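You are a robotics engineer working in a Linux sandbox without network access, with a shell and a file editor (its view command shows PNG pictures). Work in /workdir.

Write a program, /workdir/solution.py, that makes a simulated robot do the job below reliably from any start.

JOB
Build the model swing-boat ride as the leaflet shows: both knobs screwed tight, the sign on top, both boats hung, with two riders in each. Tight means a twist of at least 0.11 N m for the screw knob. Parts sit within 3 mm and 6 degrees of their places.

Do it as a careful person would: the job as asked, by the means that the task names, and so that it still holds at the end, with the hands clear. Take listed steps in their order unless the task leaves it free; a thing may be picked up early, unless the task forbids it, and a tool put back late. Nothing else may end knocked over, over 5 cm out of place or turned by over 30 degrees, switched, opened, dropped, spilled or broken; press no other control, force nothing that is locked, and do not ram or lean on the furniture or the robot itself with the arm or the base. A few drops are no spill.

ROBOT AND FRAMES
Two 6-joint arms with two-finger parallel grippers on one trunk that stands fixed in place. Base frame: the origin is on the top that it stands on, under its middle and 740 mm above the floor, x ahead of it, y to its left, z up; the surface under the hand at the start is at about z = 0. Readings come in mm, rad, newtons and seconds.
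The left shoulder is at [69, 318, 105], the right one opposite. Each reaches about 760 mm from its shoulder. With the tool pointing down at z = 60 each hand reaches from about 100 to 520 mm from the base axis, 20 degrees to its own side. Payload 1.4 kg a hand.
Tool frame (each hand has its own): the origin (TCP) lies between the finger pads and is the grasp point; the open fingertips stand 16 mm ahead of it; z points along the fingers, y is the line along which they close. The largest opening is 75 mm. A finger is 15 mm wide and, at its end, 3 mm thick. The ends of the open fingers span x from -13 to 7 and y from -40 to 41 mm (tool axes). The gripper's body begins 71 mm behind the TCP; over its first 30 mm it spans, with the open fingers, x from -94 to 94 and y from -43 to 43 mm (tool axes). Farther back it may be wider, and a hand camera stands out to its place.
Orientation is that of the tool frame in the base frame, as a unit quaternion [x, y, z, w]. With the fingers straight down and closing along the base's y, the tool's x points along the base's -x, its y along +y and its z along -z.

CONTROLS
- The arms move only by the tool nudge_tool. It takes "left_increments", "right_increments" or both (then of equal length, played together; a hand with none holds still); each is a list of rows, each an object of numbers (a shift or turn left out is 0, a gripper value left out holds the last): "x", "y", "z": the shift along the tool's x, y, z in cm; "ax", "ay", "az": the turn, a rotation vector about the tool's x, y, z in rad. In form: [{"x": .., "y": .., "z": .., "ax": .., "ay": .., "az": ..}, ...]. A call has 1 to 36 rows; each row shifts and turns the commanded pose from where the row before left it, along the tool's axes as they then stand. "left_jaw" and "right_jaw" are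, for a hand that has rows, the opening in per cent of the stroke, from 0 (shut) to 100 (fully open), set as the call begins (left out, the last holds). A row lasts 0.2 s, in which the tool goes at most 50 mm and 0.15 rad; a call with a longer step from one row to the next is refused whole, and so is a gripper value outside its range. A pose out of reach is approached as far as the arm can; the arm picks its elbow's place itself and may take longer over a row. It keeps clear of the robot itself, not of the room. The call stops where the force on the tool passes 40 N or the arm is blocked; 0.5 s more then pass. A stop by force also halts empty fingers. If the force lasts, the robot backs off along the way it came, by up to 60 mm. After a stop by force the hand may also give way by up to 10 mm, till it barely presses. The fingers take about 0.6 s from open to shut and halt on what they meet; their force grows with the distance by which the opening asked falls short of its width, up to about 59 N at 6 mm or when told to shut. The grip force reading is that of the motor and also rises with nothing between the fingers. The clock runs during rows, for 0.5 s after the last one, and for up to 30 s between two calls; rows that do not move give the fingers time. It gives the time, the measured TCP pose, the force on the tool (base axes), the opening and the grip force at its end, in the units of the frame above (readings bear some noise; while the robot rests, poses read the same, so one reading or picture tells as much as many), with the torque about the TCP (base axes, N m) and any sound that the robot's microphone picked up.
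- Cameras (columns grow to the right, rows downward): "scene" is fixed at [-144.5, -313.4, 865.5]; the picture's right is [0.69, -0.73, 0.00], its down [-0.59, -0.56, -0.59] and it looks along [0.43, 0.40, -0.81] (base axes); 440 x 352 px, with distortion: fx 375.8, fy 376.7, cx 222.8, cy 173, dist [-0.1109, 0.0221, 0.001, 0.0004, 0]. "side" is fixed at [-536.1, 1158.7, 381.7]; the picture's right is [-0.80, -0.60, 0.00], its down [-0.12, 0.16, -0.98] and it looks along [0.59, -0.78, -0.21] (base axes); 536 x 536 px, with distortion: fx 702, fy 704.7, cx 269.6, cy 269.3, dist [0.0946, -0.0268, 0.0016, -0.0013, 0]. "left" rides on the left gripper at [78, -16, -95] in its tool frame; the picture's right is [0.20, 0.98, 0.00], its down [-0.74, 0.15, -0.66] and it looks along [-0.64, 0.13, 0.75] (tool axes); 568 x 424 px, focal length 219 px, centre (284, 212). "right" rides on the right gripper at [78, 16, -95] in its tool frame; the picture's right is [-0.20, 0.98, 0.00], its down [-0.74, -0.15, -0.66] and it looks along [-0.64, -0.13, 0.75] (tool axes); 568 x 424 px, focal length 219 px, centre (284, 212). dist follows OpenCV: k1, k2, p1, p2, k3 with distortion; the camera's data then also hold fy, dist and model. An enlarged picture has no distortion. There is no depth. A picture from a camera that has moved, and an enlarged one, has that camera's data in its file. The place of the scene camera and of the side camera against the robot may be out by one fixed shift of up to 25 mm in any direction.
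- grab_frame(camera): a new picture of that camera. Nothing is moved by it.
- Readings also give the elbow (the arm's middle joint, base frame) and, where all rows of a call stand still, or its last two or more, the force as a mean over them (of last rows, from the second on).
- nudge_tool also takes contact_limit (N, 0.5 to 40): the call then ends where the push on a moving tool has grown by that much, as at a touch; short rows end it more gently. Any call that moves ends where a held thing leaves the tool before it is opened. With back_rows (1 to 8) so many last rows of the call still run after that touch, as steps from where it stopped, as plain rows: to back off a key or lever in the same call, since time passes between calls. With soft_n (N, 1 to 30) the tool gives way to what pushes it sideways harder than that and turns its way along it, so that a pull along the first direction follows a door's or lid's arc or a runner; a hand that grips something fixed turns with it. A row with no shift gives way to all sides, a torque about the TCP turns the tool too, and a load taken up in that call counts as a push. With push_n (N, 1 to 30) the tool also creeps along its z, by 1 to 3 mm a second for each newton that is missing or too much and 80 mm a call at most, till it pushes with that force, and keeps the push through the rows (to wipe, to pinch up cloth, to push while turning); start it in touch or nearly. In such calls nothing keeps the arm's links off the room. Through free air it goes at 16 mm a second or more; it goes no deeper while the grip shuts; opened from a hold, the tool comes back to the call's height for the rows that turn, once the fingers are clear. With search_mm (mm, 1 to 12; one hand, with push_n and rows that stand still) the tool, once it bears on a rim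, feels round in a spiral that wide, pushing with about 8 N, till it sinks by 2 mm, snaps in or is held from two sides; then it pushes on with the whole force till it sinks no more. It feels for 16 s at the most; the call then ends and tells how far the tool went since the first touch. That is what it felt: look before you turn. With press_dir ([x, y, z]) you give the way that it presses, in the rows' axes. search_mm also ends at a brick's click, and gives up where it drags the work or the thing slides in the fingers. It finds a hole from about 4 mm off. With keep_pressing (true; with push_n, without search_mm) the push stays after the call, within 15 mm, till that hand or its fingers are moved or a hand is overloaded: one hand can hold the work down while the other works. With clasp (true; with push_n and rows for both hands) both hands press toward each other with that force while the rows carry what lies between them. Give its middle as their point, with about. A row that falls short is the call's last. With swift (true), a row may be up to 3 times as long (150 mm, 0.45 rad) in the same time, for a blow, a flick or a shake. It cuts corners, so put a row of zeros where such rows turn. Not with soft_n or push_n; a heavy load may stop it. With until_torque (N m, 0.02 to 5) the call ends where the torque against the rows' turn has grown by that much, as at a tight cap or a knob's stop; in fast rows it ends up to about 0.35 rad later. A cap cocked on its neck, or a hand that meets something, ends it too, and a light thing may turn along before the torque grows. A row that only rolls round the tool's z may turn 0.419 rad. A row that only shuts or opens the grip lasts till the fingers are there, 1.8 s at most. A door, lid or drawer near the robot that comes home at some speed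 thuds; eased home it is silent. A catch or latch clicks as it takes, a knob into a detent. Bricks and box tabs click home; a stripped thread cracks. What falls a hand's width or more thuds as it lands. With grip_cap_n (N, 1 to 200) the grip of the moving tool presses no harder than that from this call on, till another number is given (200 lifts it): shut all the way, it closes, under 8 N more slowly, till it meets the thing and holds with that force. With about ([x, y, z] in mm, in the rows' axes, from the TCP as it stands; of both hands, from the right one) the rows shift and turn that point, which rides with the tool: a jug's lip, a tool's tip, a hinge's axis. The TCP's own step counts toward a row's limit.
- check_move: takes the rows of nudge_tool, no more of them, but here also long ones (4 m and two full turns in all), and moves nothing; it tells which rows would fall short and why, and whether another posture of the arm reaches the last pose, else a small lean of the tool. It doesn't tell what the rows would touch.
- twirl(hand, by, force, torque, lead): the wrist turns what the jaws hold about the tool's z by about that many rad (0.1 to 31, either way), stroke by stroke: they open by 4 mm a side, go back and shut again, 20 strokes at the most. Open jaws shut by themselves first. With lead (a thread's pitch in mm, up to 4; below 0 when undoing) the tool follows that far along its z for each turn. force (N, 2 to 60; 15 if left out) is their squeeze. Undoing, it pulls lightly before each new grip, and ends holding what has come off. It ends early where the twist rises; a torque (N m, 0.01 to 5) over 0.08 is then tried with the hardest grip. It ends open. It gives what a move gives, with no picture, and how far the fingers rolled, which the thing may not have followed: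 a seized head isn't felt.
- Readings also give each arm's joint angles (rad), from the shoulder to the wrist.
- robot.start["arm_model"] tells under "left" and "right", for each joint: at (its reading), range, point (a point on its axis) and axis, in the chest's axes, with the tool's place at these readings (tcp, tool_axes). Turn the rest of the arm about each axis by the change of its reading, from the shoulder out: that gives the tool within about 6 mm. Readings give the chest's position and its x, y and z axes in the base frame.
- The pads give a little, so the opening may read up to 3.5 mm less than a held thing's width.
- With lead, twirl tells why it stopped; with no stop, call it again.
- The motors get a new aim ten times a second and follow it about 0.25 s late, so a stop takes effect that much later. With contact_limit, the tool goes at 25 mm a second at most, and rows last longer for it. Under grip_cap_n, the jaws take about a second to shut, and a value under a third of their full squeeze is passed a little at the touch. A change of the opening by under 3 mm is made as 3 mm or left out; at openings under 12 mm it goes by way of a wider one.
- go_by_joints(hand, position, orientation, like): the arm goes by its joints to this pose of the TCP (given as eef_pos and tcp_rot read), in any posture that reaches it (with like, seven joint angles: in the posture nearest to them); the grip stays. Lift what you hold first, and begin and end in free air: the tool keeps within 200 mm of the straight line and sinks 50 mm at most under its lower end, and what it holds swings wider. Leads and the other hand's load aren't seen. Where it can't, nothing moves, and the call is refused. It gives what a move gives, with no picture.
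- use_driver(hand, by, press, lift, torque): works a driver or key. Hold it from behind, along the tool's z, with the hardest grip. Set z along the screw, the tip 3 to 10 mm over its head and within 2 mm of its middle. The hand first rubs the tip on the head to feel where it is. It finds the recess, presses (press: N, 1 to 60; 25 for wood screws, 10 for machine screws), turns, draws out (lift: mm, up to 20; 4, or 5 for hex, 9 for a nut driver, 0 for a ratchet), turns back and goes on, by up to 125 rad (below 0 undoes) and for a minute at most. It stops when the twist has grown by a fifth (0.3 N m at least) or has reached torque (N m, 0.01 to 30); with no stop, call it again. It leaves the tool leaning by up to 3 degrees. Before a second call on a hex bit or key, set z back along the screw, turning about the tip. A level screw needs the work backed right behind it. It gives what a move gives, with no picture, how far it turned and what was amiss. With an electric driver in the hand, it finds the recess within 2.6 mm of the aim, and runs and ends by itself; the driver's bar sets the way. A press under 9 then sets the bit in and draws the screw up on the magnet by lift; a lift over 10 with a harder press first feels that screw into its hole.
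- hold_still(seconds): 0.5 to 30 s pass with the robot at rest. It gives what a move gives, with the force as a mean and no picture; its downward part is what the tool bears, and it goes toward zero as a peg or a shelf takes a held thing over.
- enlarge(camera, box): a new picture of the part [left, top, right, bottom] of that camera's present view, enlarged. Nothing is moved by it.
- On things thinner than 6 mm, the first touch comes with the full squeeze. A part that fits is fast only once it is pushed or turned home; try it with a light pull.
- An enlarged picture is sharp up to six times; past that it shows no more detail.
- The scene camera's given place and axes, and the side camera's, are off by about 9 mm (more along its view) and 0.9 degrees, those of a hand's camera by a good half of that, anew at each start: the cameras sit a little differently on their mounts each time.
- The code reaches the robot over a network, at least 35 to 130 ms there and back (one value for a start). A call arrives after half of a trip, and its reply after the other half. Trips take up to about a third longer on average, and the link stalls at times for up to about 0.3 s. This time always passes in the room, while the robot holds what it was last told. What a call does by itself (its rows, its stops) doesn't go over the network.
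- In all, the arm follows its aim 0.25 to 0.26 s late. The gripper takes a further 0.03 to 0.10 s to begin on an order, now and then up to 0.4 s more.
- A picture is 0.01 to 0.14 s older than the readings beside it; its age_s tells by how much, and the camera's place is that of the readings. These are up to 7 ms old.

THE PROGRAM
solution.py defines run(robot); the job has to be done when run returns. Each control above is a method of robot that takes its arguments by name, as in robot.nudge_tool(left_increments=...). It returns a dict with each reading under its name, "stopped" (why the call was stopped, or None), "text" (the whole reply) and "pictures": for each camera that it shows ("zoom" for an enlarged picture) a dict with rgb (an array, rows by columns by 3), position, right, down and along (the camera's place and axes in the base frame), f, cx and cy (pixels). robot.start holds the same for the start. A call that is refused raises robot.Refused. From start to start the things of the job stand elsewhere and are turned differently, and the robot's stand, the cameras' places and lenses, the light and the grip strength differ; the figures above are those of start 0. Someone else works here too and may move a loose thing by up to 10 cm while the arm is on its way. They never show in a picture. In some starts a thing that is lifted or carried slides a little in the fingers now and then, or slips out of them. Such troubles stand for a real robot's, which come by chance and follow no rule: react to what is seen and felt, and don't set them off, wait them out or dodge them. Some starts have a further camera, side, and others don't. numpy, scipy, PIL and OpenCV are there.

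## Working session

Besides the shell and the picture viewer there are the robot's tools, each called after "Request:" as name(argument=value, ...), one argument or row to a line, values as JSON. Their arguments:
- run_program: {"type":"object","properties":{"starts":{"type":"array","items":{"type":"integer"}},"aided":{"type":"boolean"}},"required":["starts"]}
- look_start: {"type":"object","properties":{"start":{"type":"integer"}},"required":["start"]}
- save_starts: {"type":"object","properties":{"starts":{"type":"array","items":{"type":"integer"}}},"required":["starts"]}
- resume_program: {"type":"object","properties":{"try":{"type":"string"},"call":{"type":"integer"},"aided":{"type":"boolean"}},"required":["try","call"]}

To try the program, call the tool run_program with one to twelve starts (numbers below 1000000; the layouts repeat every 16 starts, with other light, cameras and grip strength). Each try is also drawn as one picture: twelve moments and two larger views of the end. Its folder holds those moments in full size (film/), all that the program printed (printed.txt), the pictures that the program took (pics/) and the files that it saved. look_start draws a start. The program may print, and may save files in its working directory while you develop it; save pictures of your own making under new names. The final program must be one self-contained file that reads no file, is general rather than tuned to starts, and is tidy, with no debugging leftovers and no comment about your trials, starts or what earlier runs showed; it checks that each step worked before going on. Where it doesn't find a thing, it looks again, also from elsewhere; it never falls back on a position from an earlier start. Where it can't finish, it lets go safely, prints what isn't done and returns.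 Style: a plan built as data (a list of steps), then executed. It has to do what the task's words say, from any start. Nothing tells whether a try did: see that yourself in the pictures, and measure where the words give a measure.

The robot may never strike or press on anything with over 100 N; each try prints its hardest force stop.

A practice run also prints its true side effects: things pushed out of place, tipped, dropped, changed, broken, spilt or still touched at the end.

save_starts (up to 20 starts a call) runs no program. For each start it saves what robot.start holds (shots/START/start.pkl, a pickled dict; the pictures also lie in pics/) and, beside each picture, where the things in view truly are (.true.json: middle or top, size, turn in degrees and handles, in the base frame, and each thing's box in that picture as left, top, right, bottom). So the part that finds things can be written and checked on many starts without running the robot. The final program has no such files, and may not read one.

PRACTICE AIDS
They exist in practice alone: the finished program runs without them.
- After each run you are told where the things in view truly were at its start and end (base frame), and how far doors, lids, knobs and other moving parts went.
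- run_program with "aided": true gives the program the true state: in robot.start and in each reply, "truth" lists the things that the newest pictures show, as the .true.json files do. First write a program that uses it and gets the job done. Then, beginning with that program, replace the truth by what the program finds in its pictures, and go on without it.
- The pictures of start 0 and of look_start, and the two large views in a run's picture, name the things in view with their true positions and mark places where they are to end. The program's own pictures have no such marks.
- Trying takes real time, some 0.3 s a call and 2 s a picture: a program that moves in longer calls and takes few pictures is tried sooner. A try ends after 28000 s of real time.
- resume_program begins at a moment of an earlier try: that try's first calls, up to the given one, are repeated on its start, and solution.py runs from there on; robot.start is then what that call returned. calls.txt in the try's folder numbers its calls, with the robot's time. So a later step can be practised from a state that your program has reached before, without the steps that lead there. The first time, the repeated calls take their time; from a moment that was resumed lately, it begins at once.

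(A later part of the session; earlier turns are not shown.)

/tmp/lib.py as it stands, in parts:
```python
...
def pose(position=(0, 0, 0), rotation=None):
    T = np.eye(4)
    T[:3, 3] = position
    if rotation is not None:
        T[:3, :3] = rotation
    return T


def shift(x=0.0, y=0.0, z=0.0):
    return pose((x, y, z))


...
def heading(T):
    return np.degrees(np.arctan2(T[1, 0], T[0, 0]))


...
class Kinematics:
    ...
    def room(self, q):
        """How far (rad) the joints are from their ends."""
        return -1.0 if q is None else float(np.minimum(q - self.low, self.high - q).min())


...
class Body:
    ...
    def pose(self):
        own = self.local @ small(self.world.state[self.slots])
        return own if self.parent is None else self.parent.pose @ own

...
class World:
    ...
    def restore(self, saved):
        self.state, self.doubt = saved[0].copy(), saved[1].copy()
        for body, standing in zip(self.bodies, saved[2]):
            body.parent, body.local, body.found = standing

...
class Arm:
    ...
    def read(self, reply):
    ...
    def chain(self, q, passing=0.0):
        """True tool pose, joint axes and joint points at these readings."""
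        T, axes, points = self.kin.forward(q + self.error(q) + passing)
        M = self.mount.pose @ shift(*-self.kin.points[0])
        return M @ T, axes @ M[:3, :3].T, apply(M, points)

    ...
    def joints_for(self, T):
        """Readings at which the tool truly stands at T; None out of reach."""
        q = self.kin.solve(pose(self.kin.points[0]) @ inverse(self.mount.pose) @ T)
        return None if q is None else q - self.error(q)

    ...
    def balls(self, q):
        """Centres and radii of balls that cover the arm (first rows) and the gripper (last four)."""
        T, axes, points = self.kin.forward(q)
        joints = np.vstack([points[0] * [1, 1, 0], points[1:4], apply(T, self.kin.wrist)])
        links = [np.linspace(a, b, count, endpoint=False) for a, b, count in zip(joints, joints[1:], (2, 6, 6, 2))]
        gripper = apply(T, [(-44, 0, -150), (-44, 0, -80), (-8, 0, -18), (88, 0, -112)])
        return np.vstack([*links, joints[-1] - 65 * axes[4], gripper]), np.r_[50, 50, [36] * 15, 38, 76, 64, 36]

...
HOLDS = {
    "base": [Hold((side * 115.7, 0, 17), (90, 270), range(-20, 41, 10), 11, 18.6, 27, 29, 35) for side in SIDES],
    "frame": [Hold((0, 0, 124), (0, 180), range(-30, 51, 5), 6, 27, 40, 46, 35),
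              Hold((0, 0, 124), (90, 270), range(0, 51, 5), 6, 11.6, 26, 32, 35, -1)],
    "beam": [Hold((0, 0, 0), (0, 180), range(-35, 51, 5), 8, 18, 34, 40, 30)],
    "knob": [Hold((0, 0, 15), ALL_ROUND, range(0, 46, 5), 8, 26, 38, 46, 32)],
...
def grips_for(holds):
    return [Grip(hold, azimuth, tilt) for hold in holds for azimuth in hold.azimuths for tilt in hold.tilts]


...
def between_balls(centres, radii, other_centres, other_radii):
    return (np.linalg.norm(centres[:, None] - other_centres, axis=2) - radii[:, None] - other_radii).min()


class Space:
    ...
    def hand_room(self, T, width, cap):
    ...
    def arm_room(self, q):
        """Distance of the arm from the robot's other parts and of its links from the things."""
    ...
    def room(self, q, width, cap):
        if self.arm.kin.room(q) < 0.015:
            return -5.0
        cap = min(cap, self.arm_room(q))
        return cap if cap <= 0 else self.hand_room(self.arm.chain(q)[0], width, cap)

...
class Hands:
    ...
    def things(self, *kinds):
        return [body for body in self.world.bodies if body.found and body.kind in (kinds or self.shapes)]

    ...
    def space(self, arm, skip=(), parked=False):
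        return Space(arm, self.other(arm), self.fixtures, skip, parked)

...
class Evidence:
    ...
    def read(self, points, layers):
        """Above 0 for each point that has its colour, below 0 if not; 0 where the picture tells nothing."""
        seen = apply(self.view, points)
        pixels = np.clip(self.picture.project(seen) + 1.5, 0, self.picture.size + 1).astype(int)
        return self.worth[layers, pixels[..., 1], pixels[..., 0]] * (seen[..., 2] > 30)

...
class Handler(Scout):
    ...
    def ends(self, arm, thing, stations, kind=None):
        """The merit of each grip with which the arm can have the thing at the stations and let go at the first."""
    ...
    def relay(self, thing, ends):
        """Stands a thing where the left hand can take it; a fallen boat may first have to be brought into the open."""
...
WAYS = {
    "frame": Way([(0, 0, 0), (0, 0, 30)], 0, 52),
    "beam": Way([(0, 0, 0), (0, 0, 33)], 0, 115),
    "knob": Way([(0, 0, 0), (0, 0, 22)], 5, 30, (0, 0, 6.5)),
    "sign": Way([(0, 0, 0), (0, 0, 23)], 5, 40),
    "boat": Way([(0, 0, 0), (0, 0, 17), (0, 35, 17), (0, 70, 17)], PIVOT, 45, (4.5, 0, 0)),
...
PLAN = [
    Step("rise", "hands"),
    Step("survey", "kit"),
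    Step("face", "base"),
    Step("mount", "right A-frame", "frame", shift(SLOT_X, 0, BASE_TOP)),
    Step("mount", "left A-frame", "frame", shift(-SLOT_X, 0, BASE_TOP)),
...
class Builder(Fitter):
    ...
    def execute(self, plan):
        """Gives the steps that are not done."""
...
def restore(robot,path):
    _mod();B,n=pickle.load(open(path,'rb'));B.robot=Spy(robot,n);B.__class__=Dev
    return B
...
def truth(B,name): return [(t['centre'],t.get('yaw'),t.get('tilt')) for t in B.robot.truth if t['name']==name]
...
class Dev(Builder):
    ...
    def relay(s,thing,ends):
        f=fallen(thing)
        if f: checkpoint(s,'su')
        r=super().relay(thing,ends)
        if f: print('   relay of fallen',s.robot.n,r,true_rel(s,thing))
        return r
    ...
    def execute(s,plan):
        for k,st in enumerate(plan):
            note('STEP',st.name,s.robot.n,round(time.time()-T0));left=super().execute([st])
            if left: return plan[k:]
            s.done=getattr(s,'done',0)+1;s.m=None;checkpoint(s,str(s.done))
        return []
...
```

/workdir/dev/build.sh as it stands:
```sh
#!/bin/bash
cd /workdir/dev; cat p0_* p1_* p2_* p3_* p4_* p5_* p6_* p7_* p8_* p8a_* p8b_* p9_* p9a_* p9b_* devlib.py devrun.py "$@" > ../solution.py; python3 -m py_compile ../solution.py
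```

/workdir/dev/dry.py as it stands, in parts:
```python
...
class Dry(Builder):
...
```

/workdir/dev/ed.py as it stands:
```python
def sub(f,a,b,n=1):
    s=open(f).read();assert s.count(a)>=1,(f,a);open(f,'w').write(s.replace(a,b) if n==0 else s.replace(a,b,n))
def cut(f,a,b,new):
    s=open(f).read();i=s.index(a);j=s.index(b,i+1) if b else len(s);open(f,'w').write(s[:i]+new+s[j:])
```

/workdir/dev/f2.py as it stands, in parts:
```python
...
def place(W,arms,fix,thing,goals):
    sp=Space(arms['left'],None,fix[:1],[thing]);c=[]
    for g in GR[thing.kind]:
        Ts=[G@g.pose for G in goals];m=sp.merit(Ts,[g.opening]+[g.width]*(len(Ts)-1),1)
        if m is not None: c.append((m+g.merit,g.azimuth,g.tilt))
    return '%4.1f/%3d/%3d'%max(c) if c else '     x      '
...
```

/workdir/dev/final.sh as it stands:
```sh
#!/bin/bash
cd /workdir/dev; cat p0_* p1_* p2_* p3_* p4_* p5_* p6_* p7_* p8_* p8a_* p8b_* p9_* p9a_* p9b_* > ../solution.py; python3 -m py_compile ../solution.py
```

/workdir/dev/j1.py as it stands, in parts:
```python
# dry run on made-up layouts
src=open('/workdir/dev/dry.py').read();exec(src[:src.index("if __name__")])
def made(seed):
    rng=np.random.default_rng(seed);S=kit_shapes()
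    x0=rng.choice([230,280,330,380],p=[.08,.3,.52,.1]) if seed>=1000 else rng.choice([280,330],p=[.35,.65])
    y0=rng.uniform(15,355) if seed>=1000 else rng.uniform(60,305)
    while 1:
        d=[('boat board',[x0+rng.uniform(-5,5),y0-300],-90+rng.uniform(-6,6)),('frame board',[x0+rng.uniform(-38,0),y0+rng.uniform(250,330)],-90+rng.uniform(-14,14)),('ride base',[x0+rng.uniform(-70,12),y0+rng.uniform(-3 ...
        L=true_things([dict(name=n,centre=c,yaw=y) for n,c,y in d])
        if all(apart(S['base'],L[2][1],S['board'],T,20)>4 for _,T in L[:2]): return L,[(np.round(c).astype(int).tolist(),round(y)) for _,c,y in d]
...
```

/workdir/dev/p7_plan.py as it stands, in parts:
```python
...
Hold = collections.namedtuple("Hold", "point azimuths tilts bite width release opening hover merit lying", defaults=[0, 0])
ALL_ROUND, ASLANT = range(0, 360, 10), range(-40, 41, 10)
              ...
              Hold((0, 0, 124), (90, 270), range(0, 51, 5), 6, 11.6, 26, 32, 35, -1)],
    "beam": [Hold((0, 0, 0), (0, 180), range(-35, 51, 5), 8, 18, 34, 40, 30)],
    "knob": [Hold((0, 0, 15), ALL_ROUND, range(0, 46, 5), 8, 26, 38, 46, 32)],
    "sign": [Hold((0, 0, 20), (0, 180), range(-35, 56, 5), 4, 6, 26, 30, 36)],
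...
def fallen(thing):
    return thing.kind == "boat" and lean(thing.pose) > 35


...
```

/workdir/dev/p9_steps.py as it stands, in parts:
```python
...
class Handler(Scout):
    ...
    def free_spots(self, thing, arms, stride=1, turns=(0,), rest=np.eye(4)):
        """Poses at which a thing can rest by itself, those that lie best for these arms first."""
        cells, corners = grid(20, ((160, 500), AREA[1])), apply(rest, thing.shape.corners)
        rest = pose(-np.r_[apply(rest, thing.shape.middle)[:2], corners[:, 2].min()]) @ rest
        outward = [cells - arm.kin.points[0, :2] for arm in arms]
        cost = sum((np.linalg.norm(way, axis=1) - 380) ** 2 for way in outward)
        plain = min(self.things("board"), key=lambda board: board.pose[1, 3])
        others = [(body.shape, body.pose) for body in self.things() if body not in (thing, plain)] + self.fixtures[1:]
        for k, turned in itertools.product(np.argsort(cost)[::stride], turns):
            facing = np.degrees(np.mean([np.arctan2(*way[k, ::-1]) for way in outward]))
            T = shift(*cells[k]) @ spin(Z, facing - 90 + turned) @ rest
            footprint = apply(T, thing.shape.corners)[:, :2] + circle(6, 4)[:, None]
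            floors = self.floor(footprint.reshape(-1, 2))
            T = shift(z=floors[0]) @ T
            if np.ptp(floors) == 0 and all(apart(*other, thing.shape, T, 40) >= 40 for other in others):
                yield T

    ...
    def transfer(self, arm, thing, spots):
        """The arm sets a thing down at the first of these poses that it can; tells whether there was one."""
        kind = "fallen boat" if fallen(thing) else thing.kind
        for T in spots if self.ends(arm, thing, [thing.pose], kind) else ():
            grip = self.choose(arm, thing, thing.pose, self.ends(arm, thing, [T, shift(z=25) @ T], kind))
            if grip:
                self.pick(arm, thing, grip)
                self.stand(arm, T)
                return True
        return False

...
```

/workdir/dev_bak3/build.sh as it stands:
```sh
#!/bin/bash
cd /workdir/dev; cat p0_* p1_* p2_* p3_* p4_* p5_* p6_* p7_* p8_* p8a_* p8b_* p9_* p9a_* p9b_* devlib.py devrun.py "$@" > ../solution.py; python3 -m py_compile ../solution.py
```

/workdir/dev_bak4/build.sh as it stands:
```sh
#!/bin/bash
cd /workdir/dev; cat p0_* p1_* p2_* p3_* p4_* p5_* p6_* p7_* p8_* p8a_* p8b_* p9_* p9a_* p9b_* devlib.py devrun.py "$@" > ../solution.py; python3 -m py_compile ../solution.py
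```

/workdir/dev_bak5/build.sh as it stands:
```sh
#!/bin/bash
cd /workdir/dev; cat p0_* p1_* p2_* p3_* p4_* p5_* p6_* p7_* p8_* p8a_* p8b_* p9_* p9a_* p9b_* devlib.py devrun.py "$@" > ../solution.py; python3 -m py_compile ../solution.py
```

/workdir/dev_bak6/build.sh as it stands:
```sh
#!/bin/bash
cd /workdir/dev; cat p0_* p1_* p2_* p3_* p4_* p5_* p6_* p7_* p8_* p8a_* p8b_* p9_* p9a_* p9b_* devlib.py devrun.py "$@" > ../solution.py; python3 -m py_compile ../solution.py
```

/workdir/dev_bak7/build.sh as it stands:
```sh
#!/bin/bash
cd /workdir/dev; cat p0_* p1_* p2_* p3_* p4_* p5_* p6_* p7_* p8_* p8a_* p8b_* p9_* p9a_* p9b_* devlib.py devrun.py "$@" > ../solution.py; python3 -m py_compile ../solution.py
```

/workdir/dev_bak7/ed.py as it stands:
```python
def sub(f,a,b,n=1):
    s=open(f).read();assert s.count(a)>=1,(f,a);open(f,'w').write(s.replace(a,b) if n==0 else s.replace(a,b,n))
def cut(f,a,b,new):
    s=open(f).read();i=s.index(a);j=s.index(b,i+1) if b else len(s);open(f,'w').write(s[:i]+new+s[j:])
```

```bash
cd /workdir/dev; cat > j2.py <<'EOF'
src=open('/workdir/dev/j1.py').read();exec(src[:src.rindex("if __name__")])
for seed in map(int,sys.argv[1:]):
    L,d=made(seed);layout=lambda n:L
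    B=Dry(seed%16)
    for st in PLAN[2:5]: getattr(B,st.action)(st)
    b=B.things('beam')[0];a=B.left;o=b.pose[:2,3]-a.kin.points[0,:2]
    print(seed,o.round(),round(np.linalg.norm(o)),round(heading(b.pose)),a.kin.points[0].round(),np.degrees(a.kin.low).round(),np.degrees(a.kin.high).round())
    sp=B.space(a,[b],True)
    st=[B.base.pose@PLAN[5].place@shift(*x) for x in WAYS['beam'].stations]
    print(' ends',sorted((k[1],k[2]) for k in B.ends(a,b,st)))
    for g in grips_for(HOLDS['beam']):
        if g.tilt%10: continue
        s=''
        for up in(0,30):
            q=a.joints_for(shift(z=up)@b.pose@g.pose)
            if q is None: s+=' none';continue
            c,r=a.balls(q)
            s+=f' | {np.degrees(q).round()} j{a.kin.room(q):.2f} self {between_balls(c[-4:],r[-4:],c[:7],r[:7]):.0f} arm {sp.arm_room(q):.0f} hand {sp.hand_room(a.chain(q)[0],40,20):.0f}'
        print('  ',g.azimuth,g.tilt,s)
EOF
OMP_NUM_THREADS=1 python3 j2.py 111 1019
```

```text
111 [102.  44.] 111 -82 [ 60. 300.  64.] [-148.  -88.    2.  -88.    2. -118.] [173. 118. 152.  88. 178. 118.]
 ends [(0, 15), (0, 20), (0, 25), (0, 30), (0, 35), (0, 40), (0, 45), (0, 50)]
   0 -30  | [ 34. -15. 149.  67. 112. -44.] j0.05 self -13 arm -13 hand 5 | [ 34. -19. 144.  76. 112. -44.] j0.14 self -11 arm -11 hand 20
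   0 -20  | [ 25. -25. 150.  67. 107. -55.] j0.04 self -16 arm -16 hand 5 | [ 25. -28. 144.  75. 107. -55.] j0.14 self -13 arm -13 hand 20
   0 -10  | [ 14. -33. 150.  68.  99. -67.] j0.04 self -20 arm -20 hand 6 | [ 14. -35. 143.  75.  99. -67.] j0.15 self -13 arm -13 hand 20
   0 0  | [ -0. -38. 149.  69.  90. -82.] j0.06 self -22 arm -22 hand 6 | [ -0. -38. 142.  76.  90. -82.] j0.17 self -12 arm -12 hand 20
   0 10  | [-17. -37. 148.  71.  80. -98.] j0.08 self -22 arm -22 hand 5 | [-17. -38. 141.  78.  80. -98.] j0.17 self -10 arm -10 hand 20
   0 20  | [ -32.  -32.  146.   75.   72. -115.] j0.05 self -19 arm -19 hand 5 | [ -32.  -33.  139.   82.   72. -115.] j0.05 self -7 arm -7 hand 20
   0 30  | [ -44.  -24.  144.   79.   66. -130.] j-0.21 self -14 arm -14 hand 4 | [ -44.  -26.  138.   87.   66. -130.] j-0.21 self -5 arm -5 hand 20
   0 40  | [ -53.  -14.  141.   83.   63. -142.] j-0.43 self -9 arm -9 hand 4 | [ -53.  -16.  136.   91.   63. -142.] j-0.43 self -3 arm -3 hand 20
   0 50  | [ -60.   -3.  139.   87.   61. -153.] j-0.61 self -7 arm -7 hand 4 | [ -60.   -6.  134.   95.   61. -153.] j-0.61 self -1 arm -1 hand 20
   180 -30  | [-63.  -3. 140.  68.  73.  31.] j0.22 self -5 arm -5 hand 5 | [-63.  -6. 135.  76.  73.  31.] j0.20 self -1 arm -1 hand 20
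   180 -20  | [-59. -13. 142.  67.  77.  38.] j0.17 self -6 arm -6 hand 5 | [-59. -16. 137.  75.  77.  38.] j0.23 self -1 arm -1 hand 20
   180 -10  | [-52. -23. 145.  65.  83.  46.] j0.13 self -8 arm -8 hand 6 | [-52. -25. 139.  73.  83.  46.] j0.23 self -3 arm -3 hand 20
   180 0  | [-42. -32. 146.  65.  90.  56.] j0.10 self -10 arm -10 hand 6 | [-42. -33. 140.  73.  90.  56.] j0.21 self -5 arm -5 hand 20
   180 10  | [-30. -37. 148.  66.  99.  68.] j0.08 self -12 arm -12 hand 5 | [-30. -38. 141.  73.  99.  68.] j0.19 self -7 arm -7 hand 20
   180 20  | [-14. -39. 148.  69. 110.  84.] j0.07 self -13 arm -13 hand 5 | [-14. -39. 141.  76. 110.  84.] j0.18 self -8 arm -8 hand 14
   180 30  | [  2. -35. 148.  73. 120. 102.] j0.07 self -17 arm -17 hand 4 | [  2. -36. 142.  80. 120. 102.] j0.13 self -7 arm -7 hand 6
   180 40  | [ 16. -27. 148.  78. 126. 121.] j-0.05 self -18 arm -18 hand 1 | [ 16. -29. 142.  86. 126. 121.] j-0.05 self -7 arm -7 hand 2
   180 50  | [ 27. -15. 147.  83. 129. 138.] j-0.35 self -19 arm -19 hand -4 | [ 27. -19. 142.  91. 129. 138.] j-0.35 self -9 arm -9 hand 1
1019 [ 81. 169.] 187 -96 [ 60. 300.  64.] [-148.  -88.    2.  -88.    2. -118.] [173. 118. 152.  88. 178. 118.]
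 ends [(0, 15), (0, 20), (0, 25), (0, 30), (0, 35), (0, 40), (0, 45), (0, 50)]
   0 -30  | [ -34.  -55.  164.   50.  113. -134.] j-0.28 self -17 arm -17 hand 5 | [ -34.  -56.  158.   58.  113. -134.] j-0.28 self -17 arm -17 hand 20
   0 -20  | [ -45.  -47.  158.   53.  103. -143.] j-0.43 self -10 arm -10 hand 5 | [ -45.  -48.  151.   61.  103. -143.] j-0.43 self -7 arm -7 hand 20
   0 -10  | [ -53.  -37.  151.   57.   95. -150.] j-0.55 self 1 arm 1 hand 6 | [ -53.  -38.  145.   65.   95. -150.] j-0.55 self 7 arm 7 hand 20
   0 0  | [ -59.  -27.  144.   63.   90. -155.] j-0.65 self 15 arm 15 hand 6 | [ -59.  -28.  138.   70.   90. -155.] j-0.65 self 22 arm 22 hand 20
   0 10  | [ -63.  -17.  137.   69.   86. -160.] j-0.73 self 30 arm 30 hand 5 | [ -63.  -18.  131.   77.   86. -160.] j-0.73 self 38 arm 30 hand 20
   0 20  | [ -66.   -7.  130.   76.   84. -164.] j-0.79 self 46 arm 30 hand 5 | [ -66.   -9.  124.   83.   84. -164.] j-0.79 self 50 arm 30 hand 20
   0 30  | [ -68.    3.  123.   83.   82. -167.] j-0.85 self 58 arm 30 hand 4 | [ -68.    1.  118.   90.   82. -167.] j-0.85 self 59 arm 30 hand 20
   0 40  | [ -70.   13.  116.   90.   81. -170.] j-0.90 self 66 arm 30 hand 4 | [ -70.   11.  112.   97.   81. -170.] j-0.90 self 62 arm 30 hand 20
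   0 50  | [ -71.   22.  109.   98.   81. -172.] j-0.94 self 68 arm 30 hand 4 | [ -71.   20.  106.  104.   81. -172.] j-0.94 self 63 arm 30 hand 20
   180 -30  | [-72.  22. 109.  77.  84.  10.] j0.18 self 39 arm 30 hand 5 | [-72.  20. 106.  84.  84.  10.] j0.07 self 37 arm 30 hand 20
   180 -20  | [-71.  13. 116.  70.  86.  12.] j0.31 self 37 arm 30 hand 5 | [-71.  11. 112.  77.  86.  12.] j0.19 self 36 arm 30 hand 20
   180 -10  | [-70.   3. 123.  63.  88.  14.] j0.43 self 33 arm 30 hand 6 | [-70.   1. 118.  70.  88.  14.] j0.31 self 33 arm 30 hand 20
   180 0  | [-68.  -7. 130.  57.  90.  16.] j0.39 self 21 arm 21 hand 6 | [-68.  -9. 124.  64.  90.  16.] j0.42 self 29 arm 29 hand 20
   180 10  | [-66. -17. 137.  50.  93.  18.] j0.26 self 9 arm 9 hand 5 | [-66. -18. 131.  58.  93.  18.] j0.37 self 17 arm 17 hand 20
   180 20  | [-62. -27. 144.  44.  97.  20.] j0.14 self -7 arm -7 hand 5 | [-62. -29. 138.  52.  97.  20.] j0.25 self 4 arm 4 hand 20
   180 30  | [-58. -38. 151.  39. 103.  23.] j0.02 self -14 arm -14 hand 4 | [-58. -39. 144.  47. 103.  23.] j0.13 self -12 arm -12 hand 20
   180 40  | [-52. -49. 158.  35. 110.  25.] j-0.10 self -23 arm -23 hand 4 | [-52. -49. 151.  42. 110.  25.] j0.02 self -19 arm -19 hand 20
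   180 50  | [-43. -60. 164.  33. 120.  29.] j-0.22 self -26 arm -26 hand 4 | [-43. -59. 158.  39. 120.  29.] j-0.10 self -24 arm -24 hand 20
```

```bash
cd /workdir/runs; grep -H "not where\|missed\|no loose\|not seen\|does not\|no hand\|no room\|free way\|out of reach" 04[4-9]*/printed.txt 05*/printed.txt 06*/printed.txt | sed 's/.printed.txt//' | cut -c1-150 | awk '!s[$0]++' | head -50; ls -d 04[4-9]* 05* 06* | tr '\n' ' '
```

```text
046_start2:left boat: the boat is not where it was
048_start0:base: the fingers missed the base
048_start4:   # 832 left hand out of reach, approached as far as the arm can row 1 (row 1: the arm would meet the other arm; short by 8.0 mm and 0.017
048_start4:near rider of the right boat: the left arm stopped: out of reach
048_start4:   # 833 left hand out of reach, approached as far as the arm can row 1 (row 1: the arm would meet the other arm; short by 7.0 mm and 0.017
048_start4:   # 845 left hand out of reach, approached as far as the arm can row 1 (row 1: the arm would meet the other arm; short by 6.0 mm and 0.035
048_start4:   # 846 left hand out of reach, approached as far as the arm can row 1 (row 1: the arm would meet the other arm; short by 7.0 mm and 0.017
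048_start7:left A-frame: the frame does not sit in its place
048_start7:left A-frame: no loose frame is found
051_start106:mount near rider of the left boat: the rider does not go into its seat
051_start106:mount near rider of the left boat: the rider does not sit in its place
051_start106:mount near rider of the left boat: no loose rider is found
051_start107:mount near rider of the left boat: the rider does not go into its seat
051_start107:   # 1176 left hand out of reach, approached as far as the arm can row 9 (row 9: the arm would meet the other arm; short by 3.0 mm and 0.
051_start110:   # 880 left hand out of reach, approached as far as the arm can row 1 (row 1: the arm would meet the other arm; short by 25.0 mm and 0.
051_start110:mount far rider of the left boat: the left arm stopped: out of reach
051_start110:   # 881 right hand out of reach, approached as far as the arm can row 1 (row 1: the arm would meet the other arm; short by 5.0 mm and 0.
051_start110:   # 882 left hand out of reach, approached as far as the arm can row 1 (row 1: the arm would meet the other arm; short by 36.0 mm and 0.
051_start110:   # 883 right hand out of reach, approached as far as the arm can row 1 (row 1: the arm would meet the other arm; short by 7.0 mm and 0.
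051_start110:   # 884 left hand out of reach, approached as far as the arm can row 1 (row 1: the arm would meet the other arm; short by 35.0 mm and 0.
051_start110:   # 885 right hand out of reach, approached as far as the arm can row 1 (row 1: the arm would meet the other arm; short by 7.0 mm and 0.
051_start110:   # 886 right hand out of reach, approached as far as the arm can row 1 (row 1: the arm would meet the other arm; short by 7.0 mm and 0.
051_start110:   # 887 right hand out of reach, approached as far as the arm can row 1 (row 1: the arm would meet the other arm; short by 7.0 mm and 0.
051_start110:   # 888 left hand out of reach, approached as far as the arm can row 1 (row 1: the arm would meet the other arm; short by 34.0 mm and 0.
051_start122:mount left knob: the knob does not take the thread
051_start126:mount right A-frame: the frame does not go into its slot
052_start4:   # 12 left hand out of reach, approached as far as the arm can row 6 (row 6: the arm would meet the other arm; short by 5.0 mm and 0.0 ra
053_start211:   # 853 left hand out of reach, approached as far as the arm can row 1 (row 1: the arm would meet the other arm; short by 6.0 mm and 0.1
053_start211:mount near rider of the right boat: the left arm stopped: out of reach
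053_start211:   # 854 right hand out of reach, approached as far as the arm can row 1 (row 1: the arm would meet the other arm; short by 29.0 mm and 0
053_start211:   # 855 left hand out of reach, approached as far as the arm can row 1 (row 1: the arm would meet the other arm; short by 8.0 mm and 0.0
053_start218:   # 812 left hand out of reach, approached as far as the arm can row 4 (row 4: the arm would meet the other arm; short by 5.0 mm and 0.0
053_start218:mount near rider of the right boat: the left arm stopped: out of reach
053_start218:   # 813 left hand out of reach, approached as far as the arm can row 1 (row 1: the arm would meet the other arm; short by 7.0 mm and 0.0
053_start218:mount near rider of the right boat: the left arm has no room
053_start220:mount left boat: no loose boat is found
053_start223:   # 687 left hand out of reach, approached as far as the arm can row 5 (row 5: the arm would meet the other arm; short by 4.0 mm and 0.0
053_start223:mount right boat: the left arm stopped: out of reach
053_start223:   # 688 right hand out of reach, approached as far as the arm can row 1 (row 1: the arm would meet the other arm; short by 7.0 mm and 0.
053_start223:   # 689 left hand out of reach, approached as far as the arm can row 1 (row 1: the arm would meet the other arm; short by 4.0 mm and 0.0
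053_start223:   # 690 right hand out of reach, approached as far as the arm can row 1 (row 1: the arm would meet the other arm; short by 7.0 mm and 0.
053_start223:mount right boat: the right arm stopped: out of reach
053_start223:   # 691 right hand out of reach, approached as far as the arm can row 1 (row 1: the arm would meet the other arm; short by 7.0 mm and 0.
053_start223:   # 692 left hand out of reach, approached as far as the arm can row 1 (row 1: the arm would meet the other arm; short by 5.0 mm and 0.0
053_start223:   # 693 right hand out of reach, approached as far as the arm can row 1 (row 1: the arm would meet the other arm; short by 7.0 mm and 0.
053_start223:   # 694 right hand out of reach, approached as far as the arm can row 1 (row 1: the arm would meet the other arm; short by 7.0 mm and 0.
053_start223:   # 695 left hand out of reach, approached as far as the arm can row 1 (row 1: the arm would meet the other arm; short by 5.0 mm and 0.0
053_start223:   # 696 right hand out of reach, approached as far as the arm can row 1 (row 1: the arm would meet the other arm; short by 7.0 mm and 0.
053_start223:   # 697 right hand out of reach, approached as far as the arm can row 1 (row 1: the arm would meet the other arm; short by 7.0 mm and 0.
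053_start223:   # 698 left hand out of reach, approached as far as the arm can row 1 (row 1: the arm would meet the other arm; short by 5.0 mm and 0.0
044_start5 045_start2 046_start1 046_start12 046_start13 046_start2 047_start2 048_start0 048_start15 048_start3 048_start4 048_start6 048_start7 048_start8 048_start9 049_start4 050_start4 051_start101 051_start106 051_start107 051_start110 051_start117 051_start122 051_start126 051_start7 052_start4 053_start209 053_start210 053_start211 053_start212 053_start213 053_start214 053_start216 053_start218 053_start219 053_start220 053_start221 053_start223 054_start4 055_start220 056_start220 057_start220 058_start220 059_start220 060_start220 061_start220 062_start298 062_start299 062_start300 062_start301 062_start302 062_start303 062_start304 062_start305 062_start306 062_start307 062_start308 062_start309 
```

```bash
cd /workdir/runs; grep -H "adopt.*True" 05[13]*/notes.txt 062*/notes.txt | sed 's/.notes.txt//' | cut -c1-170 | head -40
```

```text
062_start307:   adopt 31 base [260. 144.   0.] 0 True [262. 151.  11.] 0 true-est [-0. -0.  0.] tilt 0
062_start307:   adopt 962 board [ 348. -112.    0.] 0 True [ 342. -118.   10.] 0 
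```

```bash
cd /workdir/dev; cat > /tmp/e.py <<'EOF'
from ed import *
sub('p7_plan.py','''    "beam": [Hold((0, 0, 0), (0, 180), range(-35, 51, 5), 8, 18, 34, 40, 30)],
''','''    "beam": [Hold((0, 0, 0), (0, 180), range(-35, 51, 5), bite, 18, 34, 40, 30, merit) for bite, merit in ((8, 0), (12, -2))],
    "awkward beam": [Hold((x, 0, 0), (0, 180), ASLANT, 12, 22 if x else 18, 36, 40, 30, -abs(x) / 50) for x in (0, -100, 100)],
''')
sub('p9_steps.py','''kind = "fallen boat" if fallen(thing) else thing.kind''','''kind = "fallen boat" if fallen(thing) else "awkward beam" if thing.kind == "beam" else thing.kind''')
EOF
PYTHONPATH=. python3 /tmp/e.py; cat ld.py; (V=1 OMP_NUM_THREADS=1 python3 j1.py 111 127 1004 > /tmp/j1a 2>&1 & V=1 OMP_NUM_THREADS=1 python3 j1.py 1009 1019 1021 > /tmp/j1b 2>&1; wait); cat /tmp/j1a /tmp/j1b | tr -d '()' | sed 's/, /,/g' | cut -c1-250
```

```text
import sys,types,pickle,glob,os
_src=''.join(open(f).read() for f in sorted(glob.glob('/workdir/dev/p[0-9]*_*.py'),key=lambda f:os.path.basename(f).split('_')[0]))+open("/workdir/dev/devlib.py").read()+open("/workdir/dev/devrun.py").read()
open('/tmp/lib.py','w').write(_src)
m=types.ModuleType('<run_path>');sys.modules['<run_path>']=m;exec(compile(_src,'/tmp/lib.py','exec'),m.__dict__)
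globals().update({k:v for k,v in m.__dict__.items() if not k.startswith('__')})
def ck(p): return pickle.load(open(glob.glob('/workdir/runs/'+p)[0],'rb'))[0]
111 280,-199,-88 271,360,-82 289,82,-108 317,25 293,48 ok R3 44 Lbas/t0 Lfra/t45w *o0.4 Lfra/t25w *o0.4 Lbea/t0 Lbea/t20 parkr *o0.5 Lkno/t25 parkr *o0.4 sw120t45 o0.4 Lkno/t25 *o0.3 sw100t35 o0.5 Lsig/t30 parkr *o0.5 Lboa/t60[ 348. -126.] parkr *o0.
127 278,-189,-85 254,408,-77 277,93,-117 300,17 282,48 ok R3 40 Lbas/t0 Lfra/t45w *o0.5 Lfra/t30 *o0.5 Lbea/t-20 Lbea/t20 parkr *o0.6 Lkno/t25 parkr *o0.3 sw120t40 parkr *o0.5 Lkno/t25 *o0.4 sw90t25 parkr *o0.5 Lsig/t30 parkr *o0.5 Lboa/t60[ 342. -11
1004 226,-241,-91 216,376,-100 206,42,-71 297,80 289,51 FAIL left knob: no hand can take the knob R0 13 Lbas/t0 Lfra/t45w *o0.6 Lfra/t30 *o0.5 Lbea/t0 Lbea/t20 parkr *o0.4 Lkno/t25 parkr *o0.4 sw120t45 o0.3
1009 225,-174,-93 223,425,-88 201,93,-111 250,35 268,48 FAIL near rider of the left boat: no hand can take the rider R2 30 Lbas/t0 Lfra/t40w *o0.5 Lfra/t30 *o0.5 Lbea/t-20 Lbea/t20 parkr *o0.5 Lkno/t25 parkr *o0.4 sw120t40 parkr *o0.3 Lkno/t30 *o0.3 
1019 280,-150,-86 250,456,-96 218,147,-89 220,45 265,47 ok R2 31 Lbas/t0 Lfra/t25 *o0.5 Lfra/t25 *o0.5 Lbea/t0 Lbea/t20 parkr *o0.6 Lkno/t25 parkr *o0.4 sw120t40 parkr *o0.6 Lkno/t30 *o0.3 sw90t30 o0.5 Lsig/t30 parkr *o0.5 Lboa/t45[345. -76.] parkr *
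1021 285,-258,-95 249,369,-84 257,35,-76 331,68 283,48 ok R3 35 Lbas/t0 Lfra/t45w *o0.5 Lfra/t30 *o0.4 Lbea/t0 Lbea/t20 parkr *o0.5 Lkno/t25 parkr *o0.4 sw120t45 o0.5 Lkno/t25 *o0.3 sw90t25 *o0.5 Lsig/t45 parkr *o0.4 Lboa/t65[ 360. -193.] parkr *o0.2
```

```bash
cd /workdir/dev; ls ../runs/062_start306/ck_*_[45].pkl ../runs/062_start303/ck_*_5.pkl; cat > x29.py <<'EOF'
import glob
def run(robot):
    B=restore(robot,glob.glob('/workdir/runs/062_start306/ck_*_5.pkl')[0])
    for a in B.arms: a.read(robot.start)
    b=B.things('beam')[0];st=[B.base.pose@PLAN[5].place@shift(*x) for x in WAYS['beam'].stations]
    keep=HOLDS['awkward beam'];HOLDS['awkward beam']=keep[1:]
    print(B.relay(b,B.ends(B.left,b,st)),b.pose[:3,3],heading(b.pose),truth(B,'cross beam'))
    HOLDS['awkward beam']=keep
    print(len(B.execute(PLAN[5:7])))
EOF
./build.sh x29.py
```

```text
../runs/062_start303/ck_125_5.pkl
../runs/062_start306/ck_135_5.pkl
../runs/062_start306/ck_93_4.pkl
```

Request:
resume_program(
  try="062_start306",
  call=135,
  aided=true,
)

```text
start 306: the program ran to its end; ended at 377 s after 126 calls; force stops 0; side effects: none; picture: runs/063_start306/film.png
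truly, at the start (base frame, mm): ride base middle [336.0, 77.0, 11.0], turned -89.0 degrees; a-frame middle [380.0, 386.0, 91.0], turned -93.0 degrees; a-frame middle [375.0, 286.0, 91.0], turned -93.0 degrees; cross beam middle [194.0, 365.0, 34.0], turned -93.0 degrees; swing boat middle [395.0, -138.0, 88.0], turned -87.0 degrees; swing boat middle [401.0, -238.0, 88.0], turned -87.0 degrees; rider doll middle [224.0, -133.0, 39.0], turned -87.0 degrees; rider doll middle [227.0, -188.0, 39.0], turned -87.0 degrees; rider doll middle [231.0, -243.0, 39.0], turned -87.0 degrees; rider doll middle [234.0, -298.0, 39.0], turned -87.0 degrees; ride sign middle [294.0, -214.0, 33.0], turned -87.0 degrees; screw knob middle [265.0, 392.0, 34.0], turned -93.0 degrees; screw knob middle [260.0, 292.0, 34.0], turned -93.0 degrees; boat board middle [329.0, -212.0, 10.0], turned -87.0 degrees; frame board middle [304.0, 360.0, 14.0], turned -93.0 degrees; swing-boat ride leaflet middle [612.0, 62.0, 133.0], turned -91.0 degrees
truly, at the end (base frame, mm): ride base middle [267.0, 91.0, 11.0], turned -76.0 degrees; a-frame middle [243.0, 188.0, 93.0], turned 104.0 degrees; a-frame middle [292.0, -6.0, 93.0], turned -76.0 degrees; cross beam middle [267.0, 92.0, 163.0], turned -76.0 degrees; swing boat middle [395.0, -138.0, 88.0], turned -87.0 degrees; swing boat middle [401.0, -238.0, 88.0], turned -87.0 degrees; rider doll middle [224.0, -133.0, 39.0], turned -87.0 degrees; rider doll middle [227.0, -188.0, 39.0], turned -87.0 degrees; rider doll middle [231.0, -243.0, 39.0], turned -87.0 degrees; rider doll middle [234.0, -298.0, 39.0], turned -87.0 degrees; ride sign middle [294.0, -214.0, 33.0], turned -87.0 degrees; screw knob middle [265.0, 392.0, 34.0], turned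 -93.0 degrees; screw knob middle [292.0, -6.0, 189.0], turned -77.0 degrees; boat board middle [329.0, -212.0, 10.0], turned -87.0 degrees; swing-boat ride leaflet middle [612.0, 62.0, 133.0], turned -91.0 degrees; frame board middle [304.0, 360.0, 14.0], turned -93.0 degrees
True [400.58  57.48   7.79] -84.70560757609553 [([407.0, 72.0, 8.0], -83.0, 1)]
0
```

```bash
cd /workdir/dev; cat > /tmp/e.py <<'EOF'
from ed import *
sub('p9_steps.py','''key=lambda board: board.pose[1, 3])''','''key=lambda board: board.pose[1, 3], default=None)''')
EOF
PYTHONPATH=. python3 /tmp/e.py; ./final.sh; python3 - <<'EOF'
import ast,re,collections
s=open('/workdir/solution.py').read();t=ast.parse(s)
words=collections.Counter(re.findall(r'[A-Za-z_]\w*',s))
names=set()
for n in ast.walk(t):
    if isinstance(n,(ast.FunctionDef,ast.ClassDef)): names.add(n.name)
    if isinstance(n,ast.Name) and isinstance(n.ctx,ast.Store): names.add(n.id)
    if isinstance(n,ast.Attribute) and isinstance(n.ctx,ast.Store): names.add(n.attr)
    if isinstance(n,ast.arg): names.add(n.arg)
print([n for n in names if words[n]<2])
for f in ast.walk(t):
    if isinstance(f,ast.FunctionDef):
        st={n.id for n in ast.walk(f) if isinstance(n,ast.Name) and isinstance(n.ctx,ast.Store)}|{a.arg for a in f.args.args}
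        ld={n.id for n in ast.walk(f) if isinstance(n,ast.Name) and isinstance(n.ctx,ast.Load)}
        u=st-ld-{'_','self'}
        if u: print(f.name,u)
L=[len(l) for l in s.splitlines()];print(len(L),max(L),sum(x>120 for x in L),sum(x>125 for x in L),sum(x>128 for x in L))
EOF
python3 -m pyflakes ../solution.py; grep -n "print(\|open(\|truth" ../solution.py
```

```text
['grip_force', 'fit_sign', 'fit_frame', 'fit_rider', 'fit_knob', 'fit_boat', 'fit_beam']
fit_boat {'base'}
face {'arm'}
2096 130 32 8 1
2076:                    print(f"{step.action} {step.name}: {setback}")
2096:    print("Not done: " + ", ".join(f"{step.action} {step.name}" for step in undone) if undone else "The ride is built.")
python3.13: No module named pyflakes
```

```bash
cd /workdir/dev; awk 'length>120{print FILENAME":"FNR": "$0}' p[0-9]*_*.py
```

```text
p3_kin.py:26:         self.tool = pose(np.add(model["tcp"], chest), Rotation.from_matrix(np.transpose(model["tool_axes"])).as_matrix())
p4_parts.py:58:     cuts = [(15.8, -3.9, 0, 2, 6.1, 0, 2.7), (12, -8.4, 0, 4.4, 6.4, -0.2, 3.5), (-10.6, -28.2, 0.7, 6.1, 6.4, 0.6, 7.4),
p5_track.py:106:                     outlines[key] = outline(picture, body.shape, inverse(picture.camera.pose) @ body.pose, scenes[picture])
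p5_track.py:122:                 sightings.append((picture, body, index, normals, pixels + offsets[:, None] * normals, weight, noise, clear))
p6_arm.py:75:         key = self.q.tobytes() + self.world.state[self.mount.slots.start:self.stray.stop].tobytes() + self.mount.local.tobytes()
p7_plan.py:15: Hold = collections.namedtuple("Hold", "point azimuths tilts bite width release opening hover merit lying", defaults=[0, 0])
p7_plan.py:21:     "beam": [Hold((0, 0, 0), (0, 180), range(-35, 51, 5), bite, 18, 34, 40, 30, merit) for bite, merit in ((8, 0), (12, -2))],
p7_plan.py:22:     "awkward beam": [Hold((x, 0, 0), (0, 180), ASLANT, 12, 22 if x else 18, 36, 40, 30, -abs(x) / 50) for x in (0, -100, 100)],
p7_plan.py:26:     "hung boat": [Hold((0, y, z), (90, 270), range(-50, 66, 5), 12, 7.6, 17, 17, 18) for y, z in ((0, 129), (-12, 122))],
p7_plan.py:74:         moving += [(arm.palm.shape, np.eye(4)), (arm.camera.shape, arm.camera.local)] + ([self.load] if self.load else [])
p8_act.py:111:         self.send(arm, [arm.command], grip_cap_n=cap, **{arm.name + "_jaw": float(np.clip(100 * opening / STROKE, 0, 100))})
p8a_find.py:59:         self.picture, self.skin, self.radius, self.view = picture, Skin(shape), shape.radius, inverse(picture.camera.pose)
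p8a_find.py:61:         cover, wood = (shadow(picture, [(body.shape, self.view @ body.pose) for body in bodies]) for bodies in (covering, boards))
p8a_find.py:62:         levels = [cv2.morphologyEx(likeness(picture.rgb, name), cv2.MORPH_CLOSE, np.ones((5, 5))) for name in self.names]
p8a_find.py:98:         """Learns a camera's colour cast from the grey table, and from the fingers in its first picture where it sits."""
p8a_find.py:147:         if anew and any(apart(other.shape, other.pose, body.shape, shift(z=6) @ guess, 5) < -4 for other in self.things()
p8a_find.py:174:         """Where a thing matched poorly, seeks it round its place; it counts as lost if its colours are gone from there."""
p8b_scout.py:82:                 return self.sight(arm, edges).mean() * np.linalg.norm(np.cross(own, unit(point - arm.camera.pose[:3, 3])))
p8b_scout.py:104:             weights += (0.05 + (last_seen if body.sightings else self.cover(self.things("board"), cells))) / len(self.missing())
p8b_scout.py:108:         """Follows the known things in a picture, mends those that don't match, finds new ones; gives the first matches."""
p8b_scout.py:143:         self.fixtures[-1] = Shape([box((0, 100), (-180, 600), (0, 300), "")], spacing=100), shift(far + 10) @ spin(Y, 25)
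p9_steps.py:22:         pictures = [self.view(arm) for arm in arms if np.linalg.norm(gap(arm.viewed, arm.pose) * [1, 1, 1, 200, 200, 200]) > 25]
p9_steps.py:42:         pictures += [self.zoom(each, apply(thing.pose, thing.shape.middle), thing.shape.radius + 15) for each in self.arms]
p9_steps.py:59:             merit = space.merit([T @ grip.pose for T in stations], [grip.release] + [grip.width] * (len(stations) - 1), 1.0)
p9_steps.py:142:         """Brings the held thing to a pose, till its point is within the tolerance (mm across, mm up, degrees turned)."""
p9_steps.py:176:                              for up, back in ((0, 38), (18, 26), (30, 12), (38, 0), (-8, 38)) for tilt in (0, 8, 16, -8)),
p9_steps.py:222:             self.send(arm, [arm.joints_near(shift(z=-height * k / 8) @ arm.pose) for k in range(1, 9)], contact_limit=12)
p9a_build.py:15:         merits = {way: space.merit([T @ inverse(arm.held.local) for T in poses(way)], [arm.width] * 2, 0.4) for way in liking}
p9a_build.py:28:         best, *_ = self.best_ways(arm, corners, lambda way: [at(-5, -3, 4, way=way), at(3, 2.5, -4.5, way=way)]) or corners
p9a_build.py:105:         self.let_go(arm, self.base, place() @ shift(self.offset(boat, place, PIVOT * Z)[0]), spread(1, 0.5, 0.5, 0, 0.5, 1))
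p9a_build.py:162:             sweeps.append((len(merits) + min(merits) + np.mean(merits) - abs(tilt - 15) / 15, azimuth, tilt, len(merits) - 1))
p9b_run.py:70:         """The grip that leaves the open left hand the most room with the thing at all these poses; None if none does."""
```

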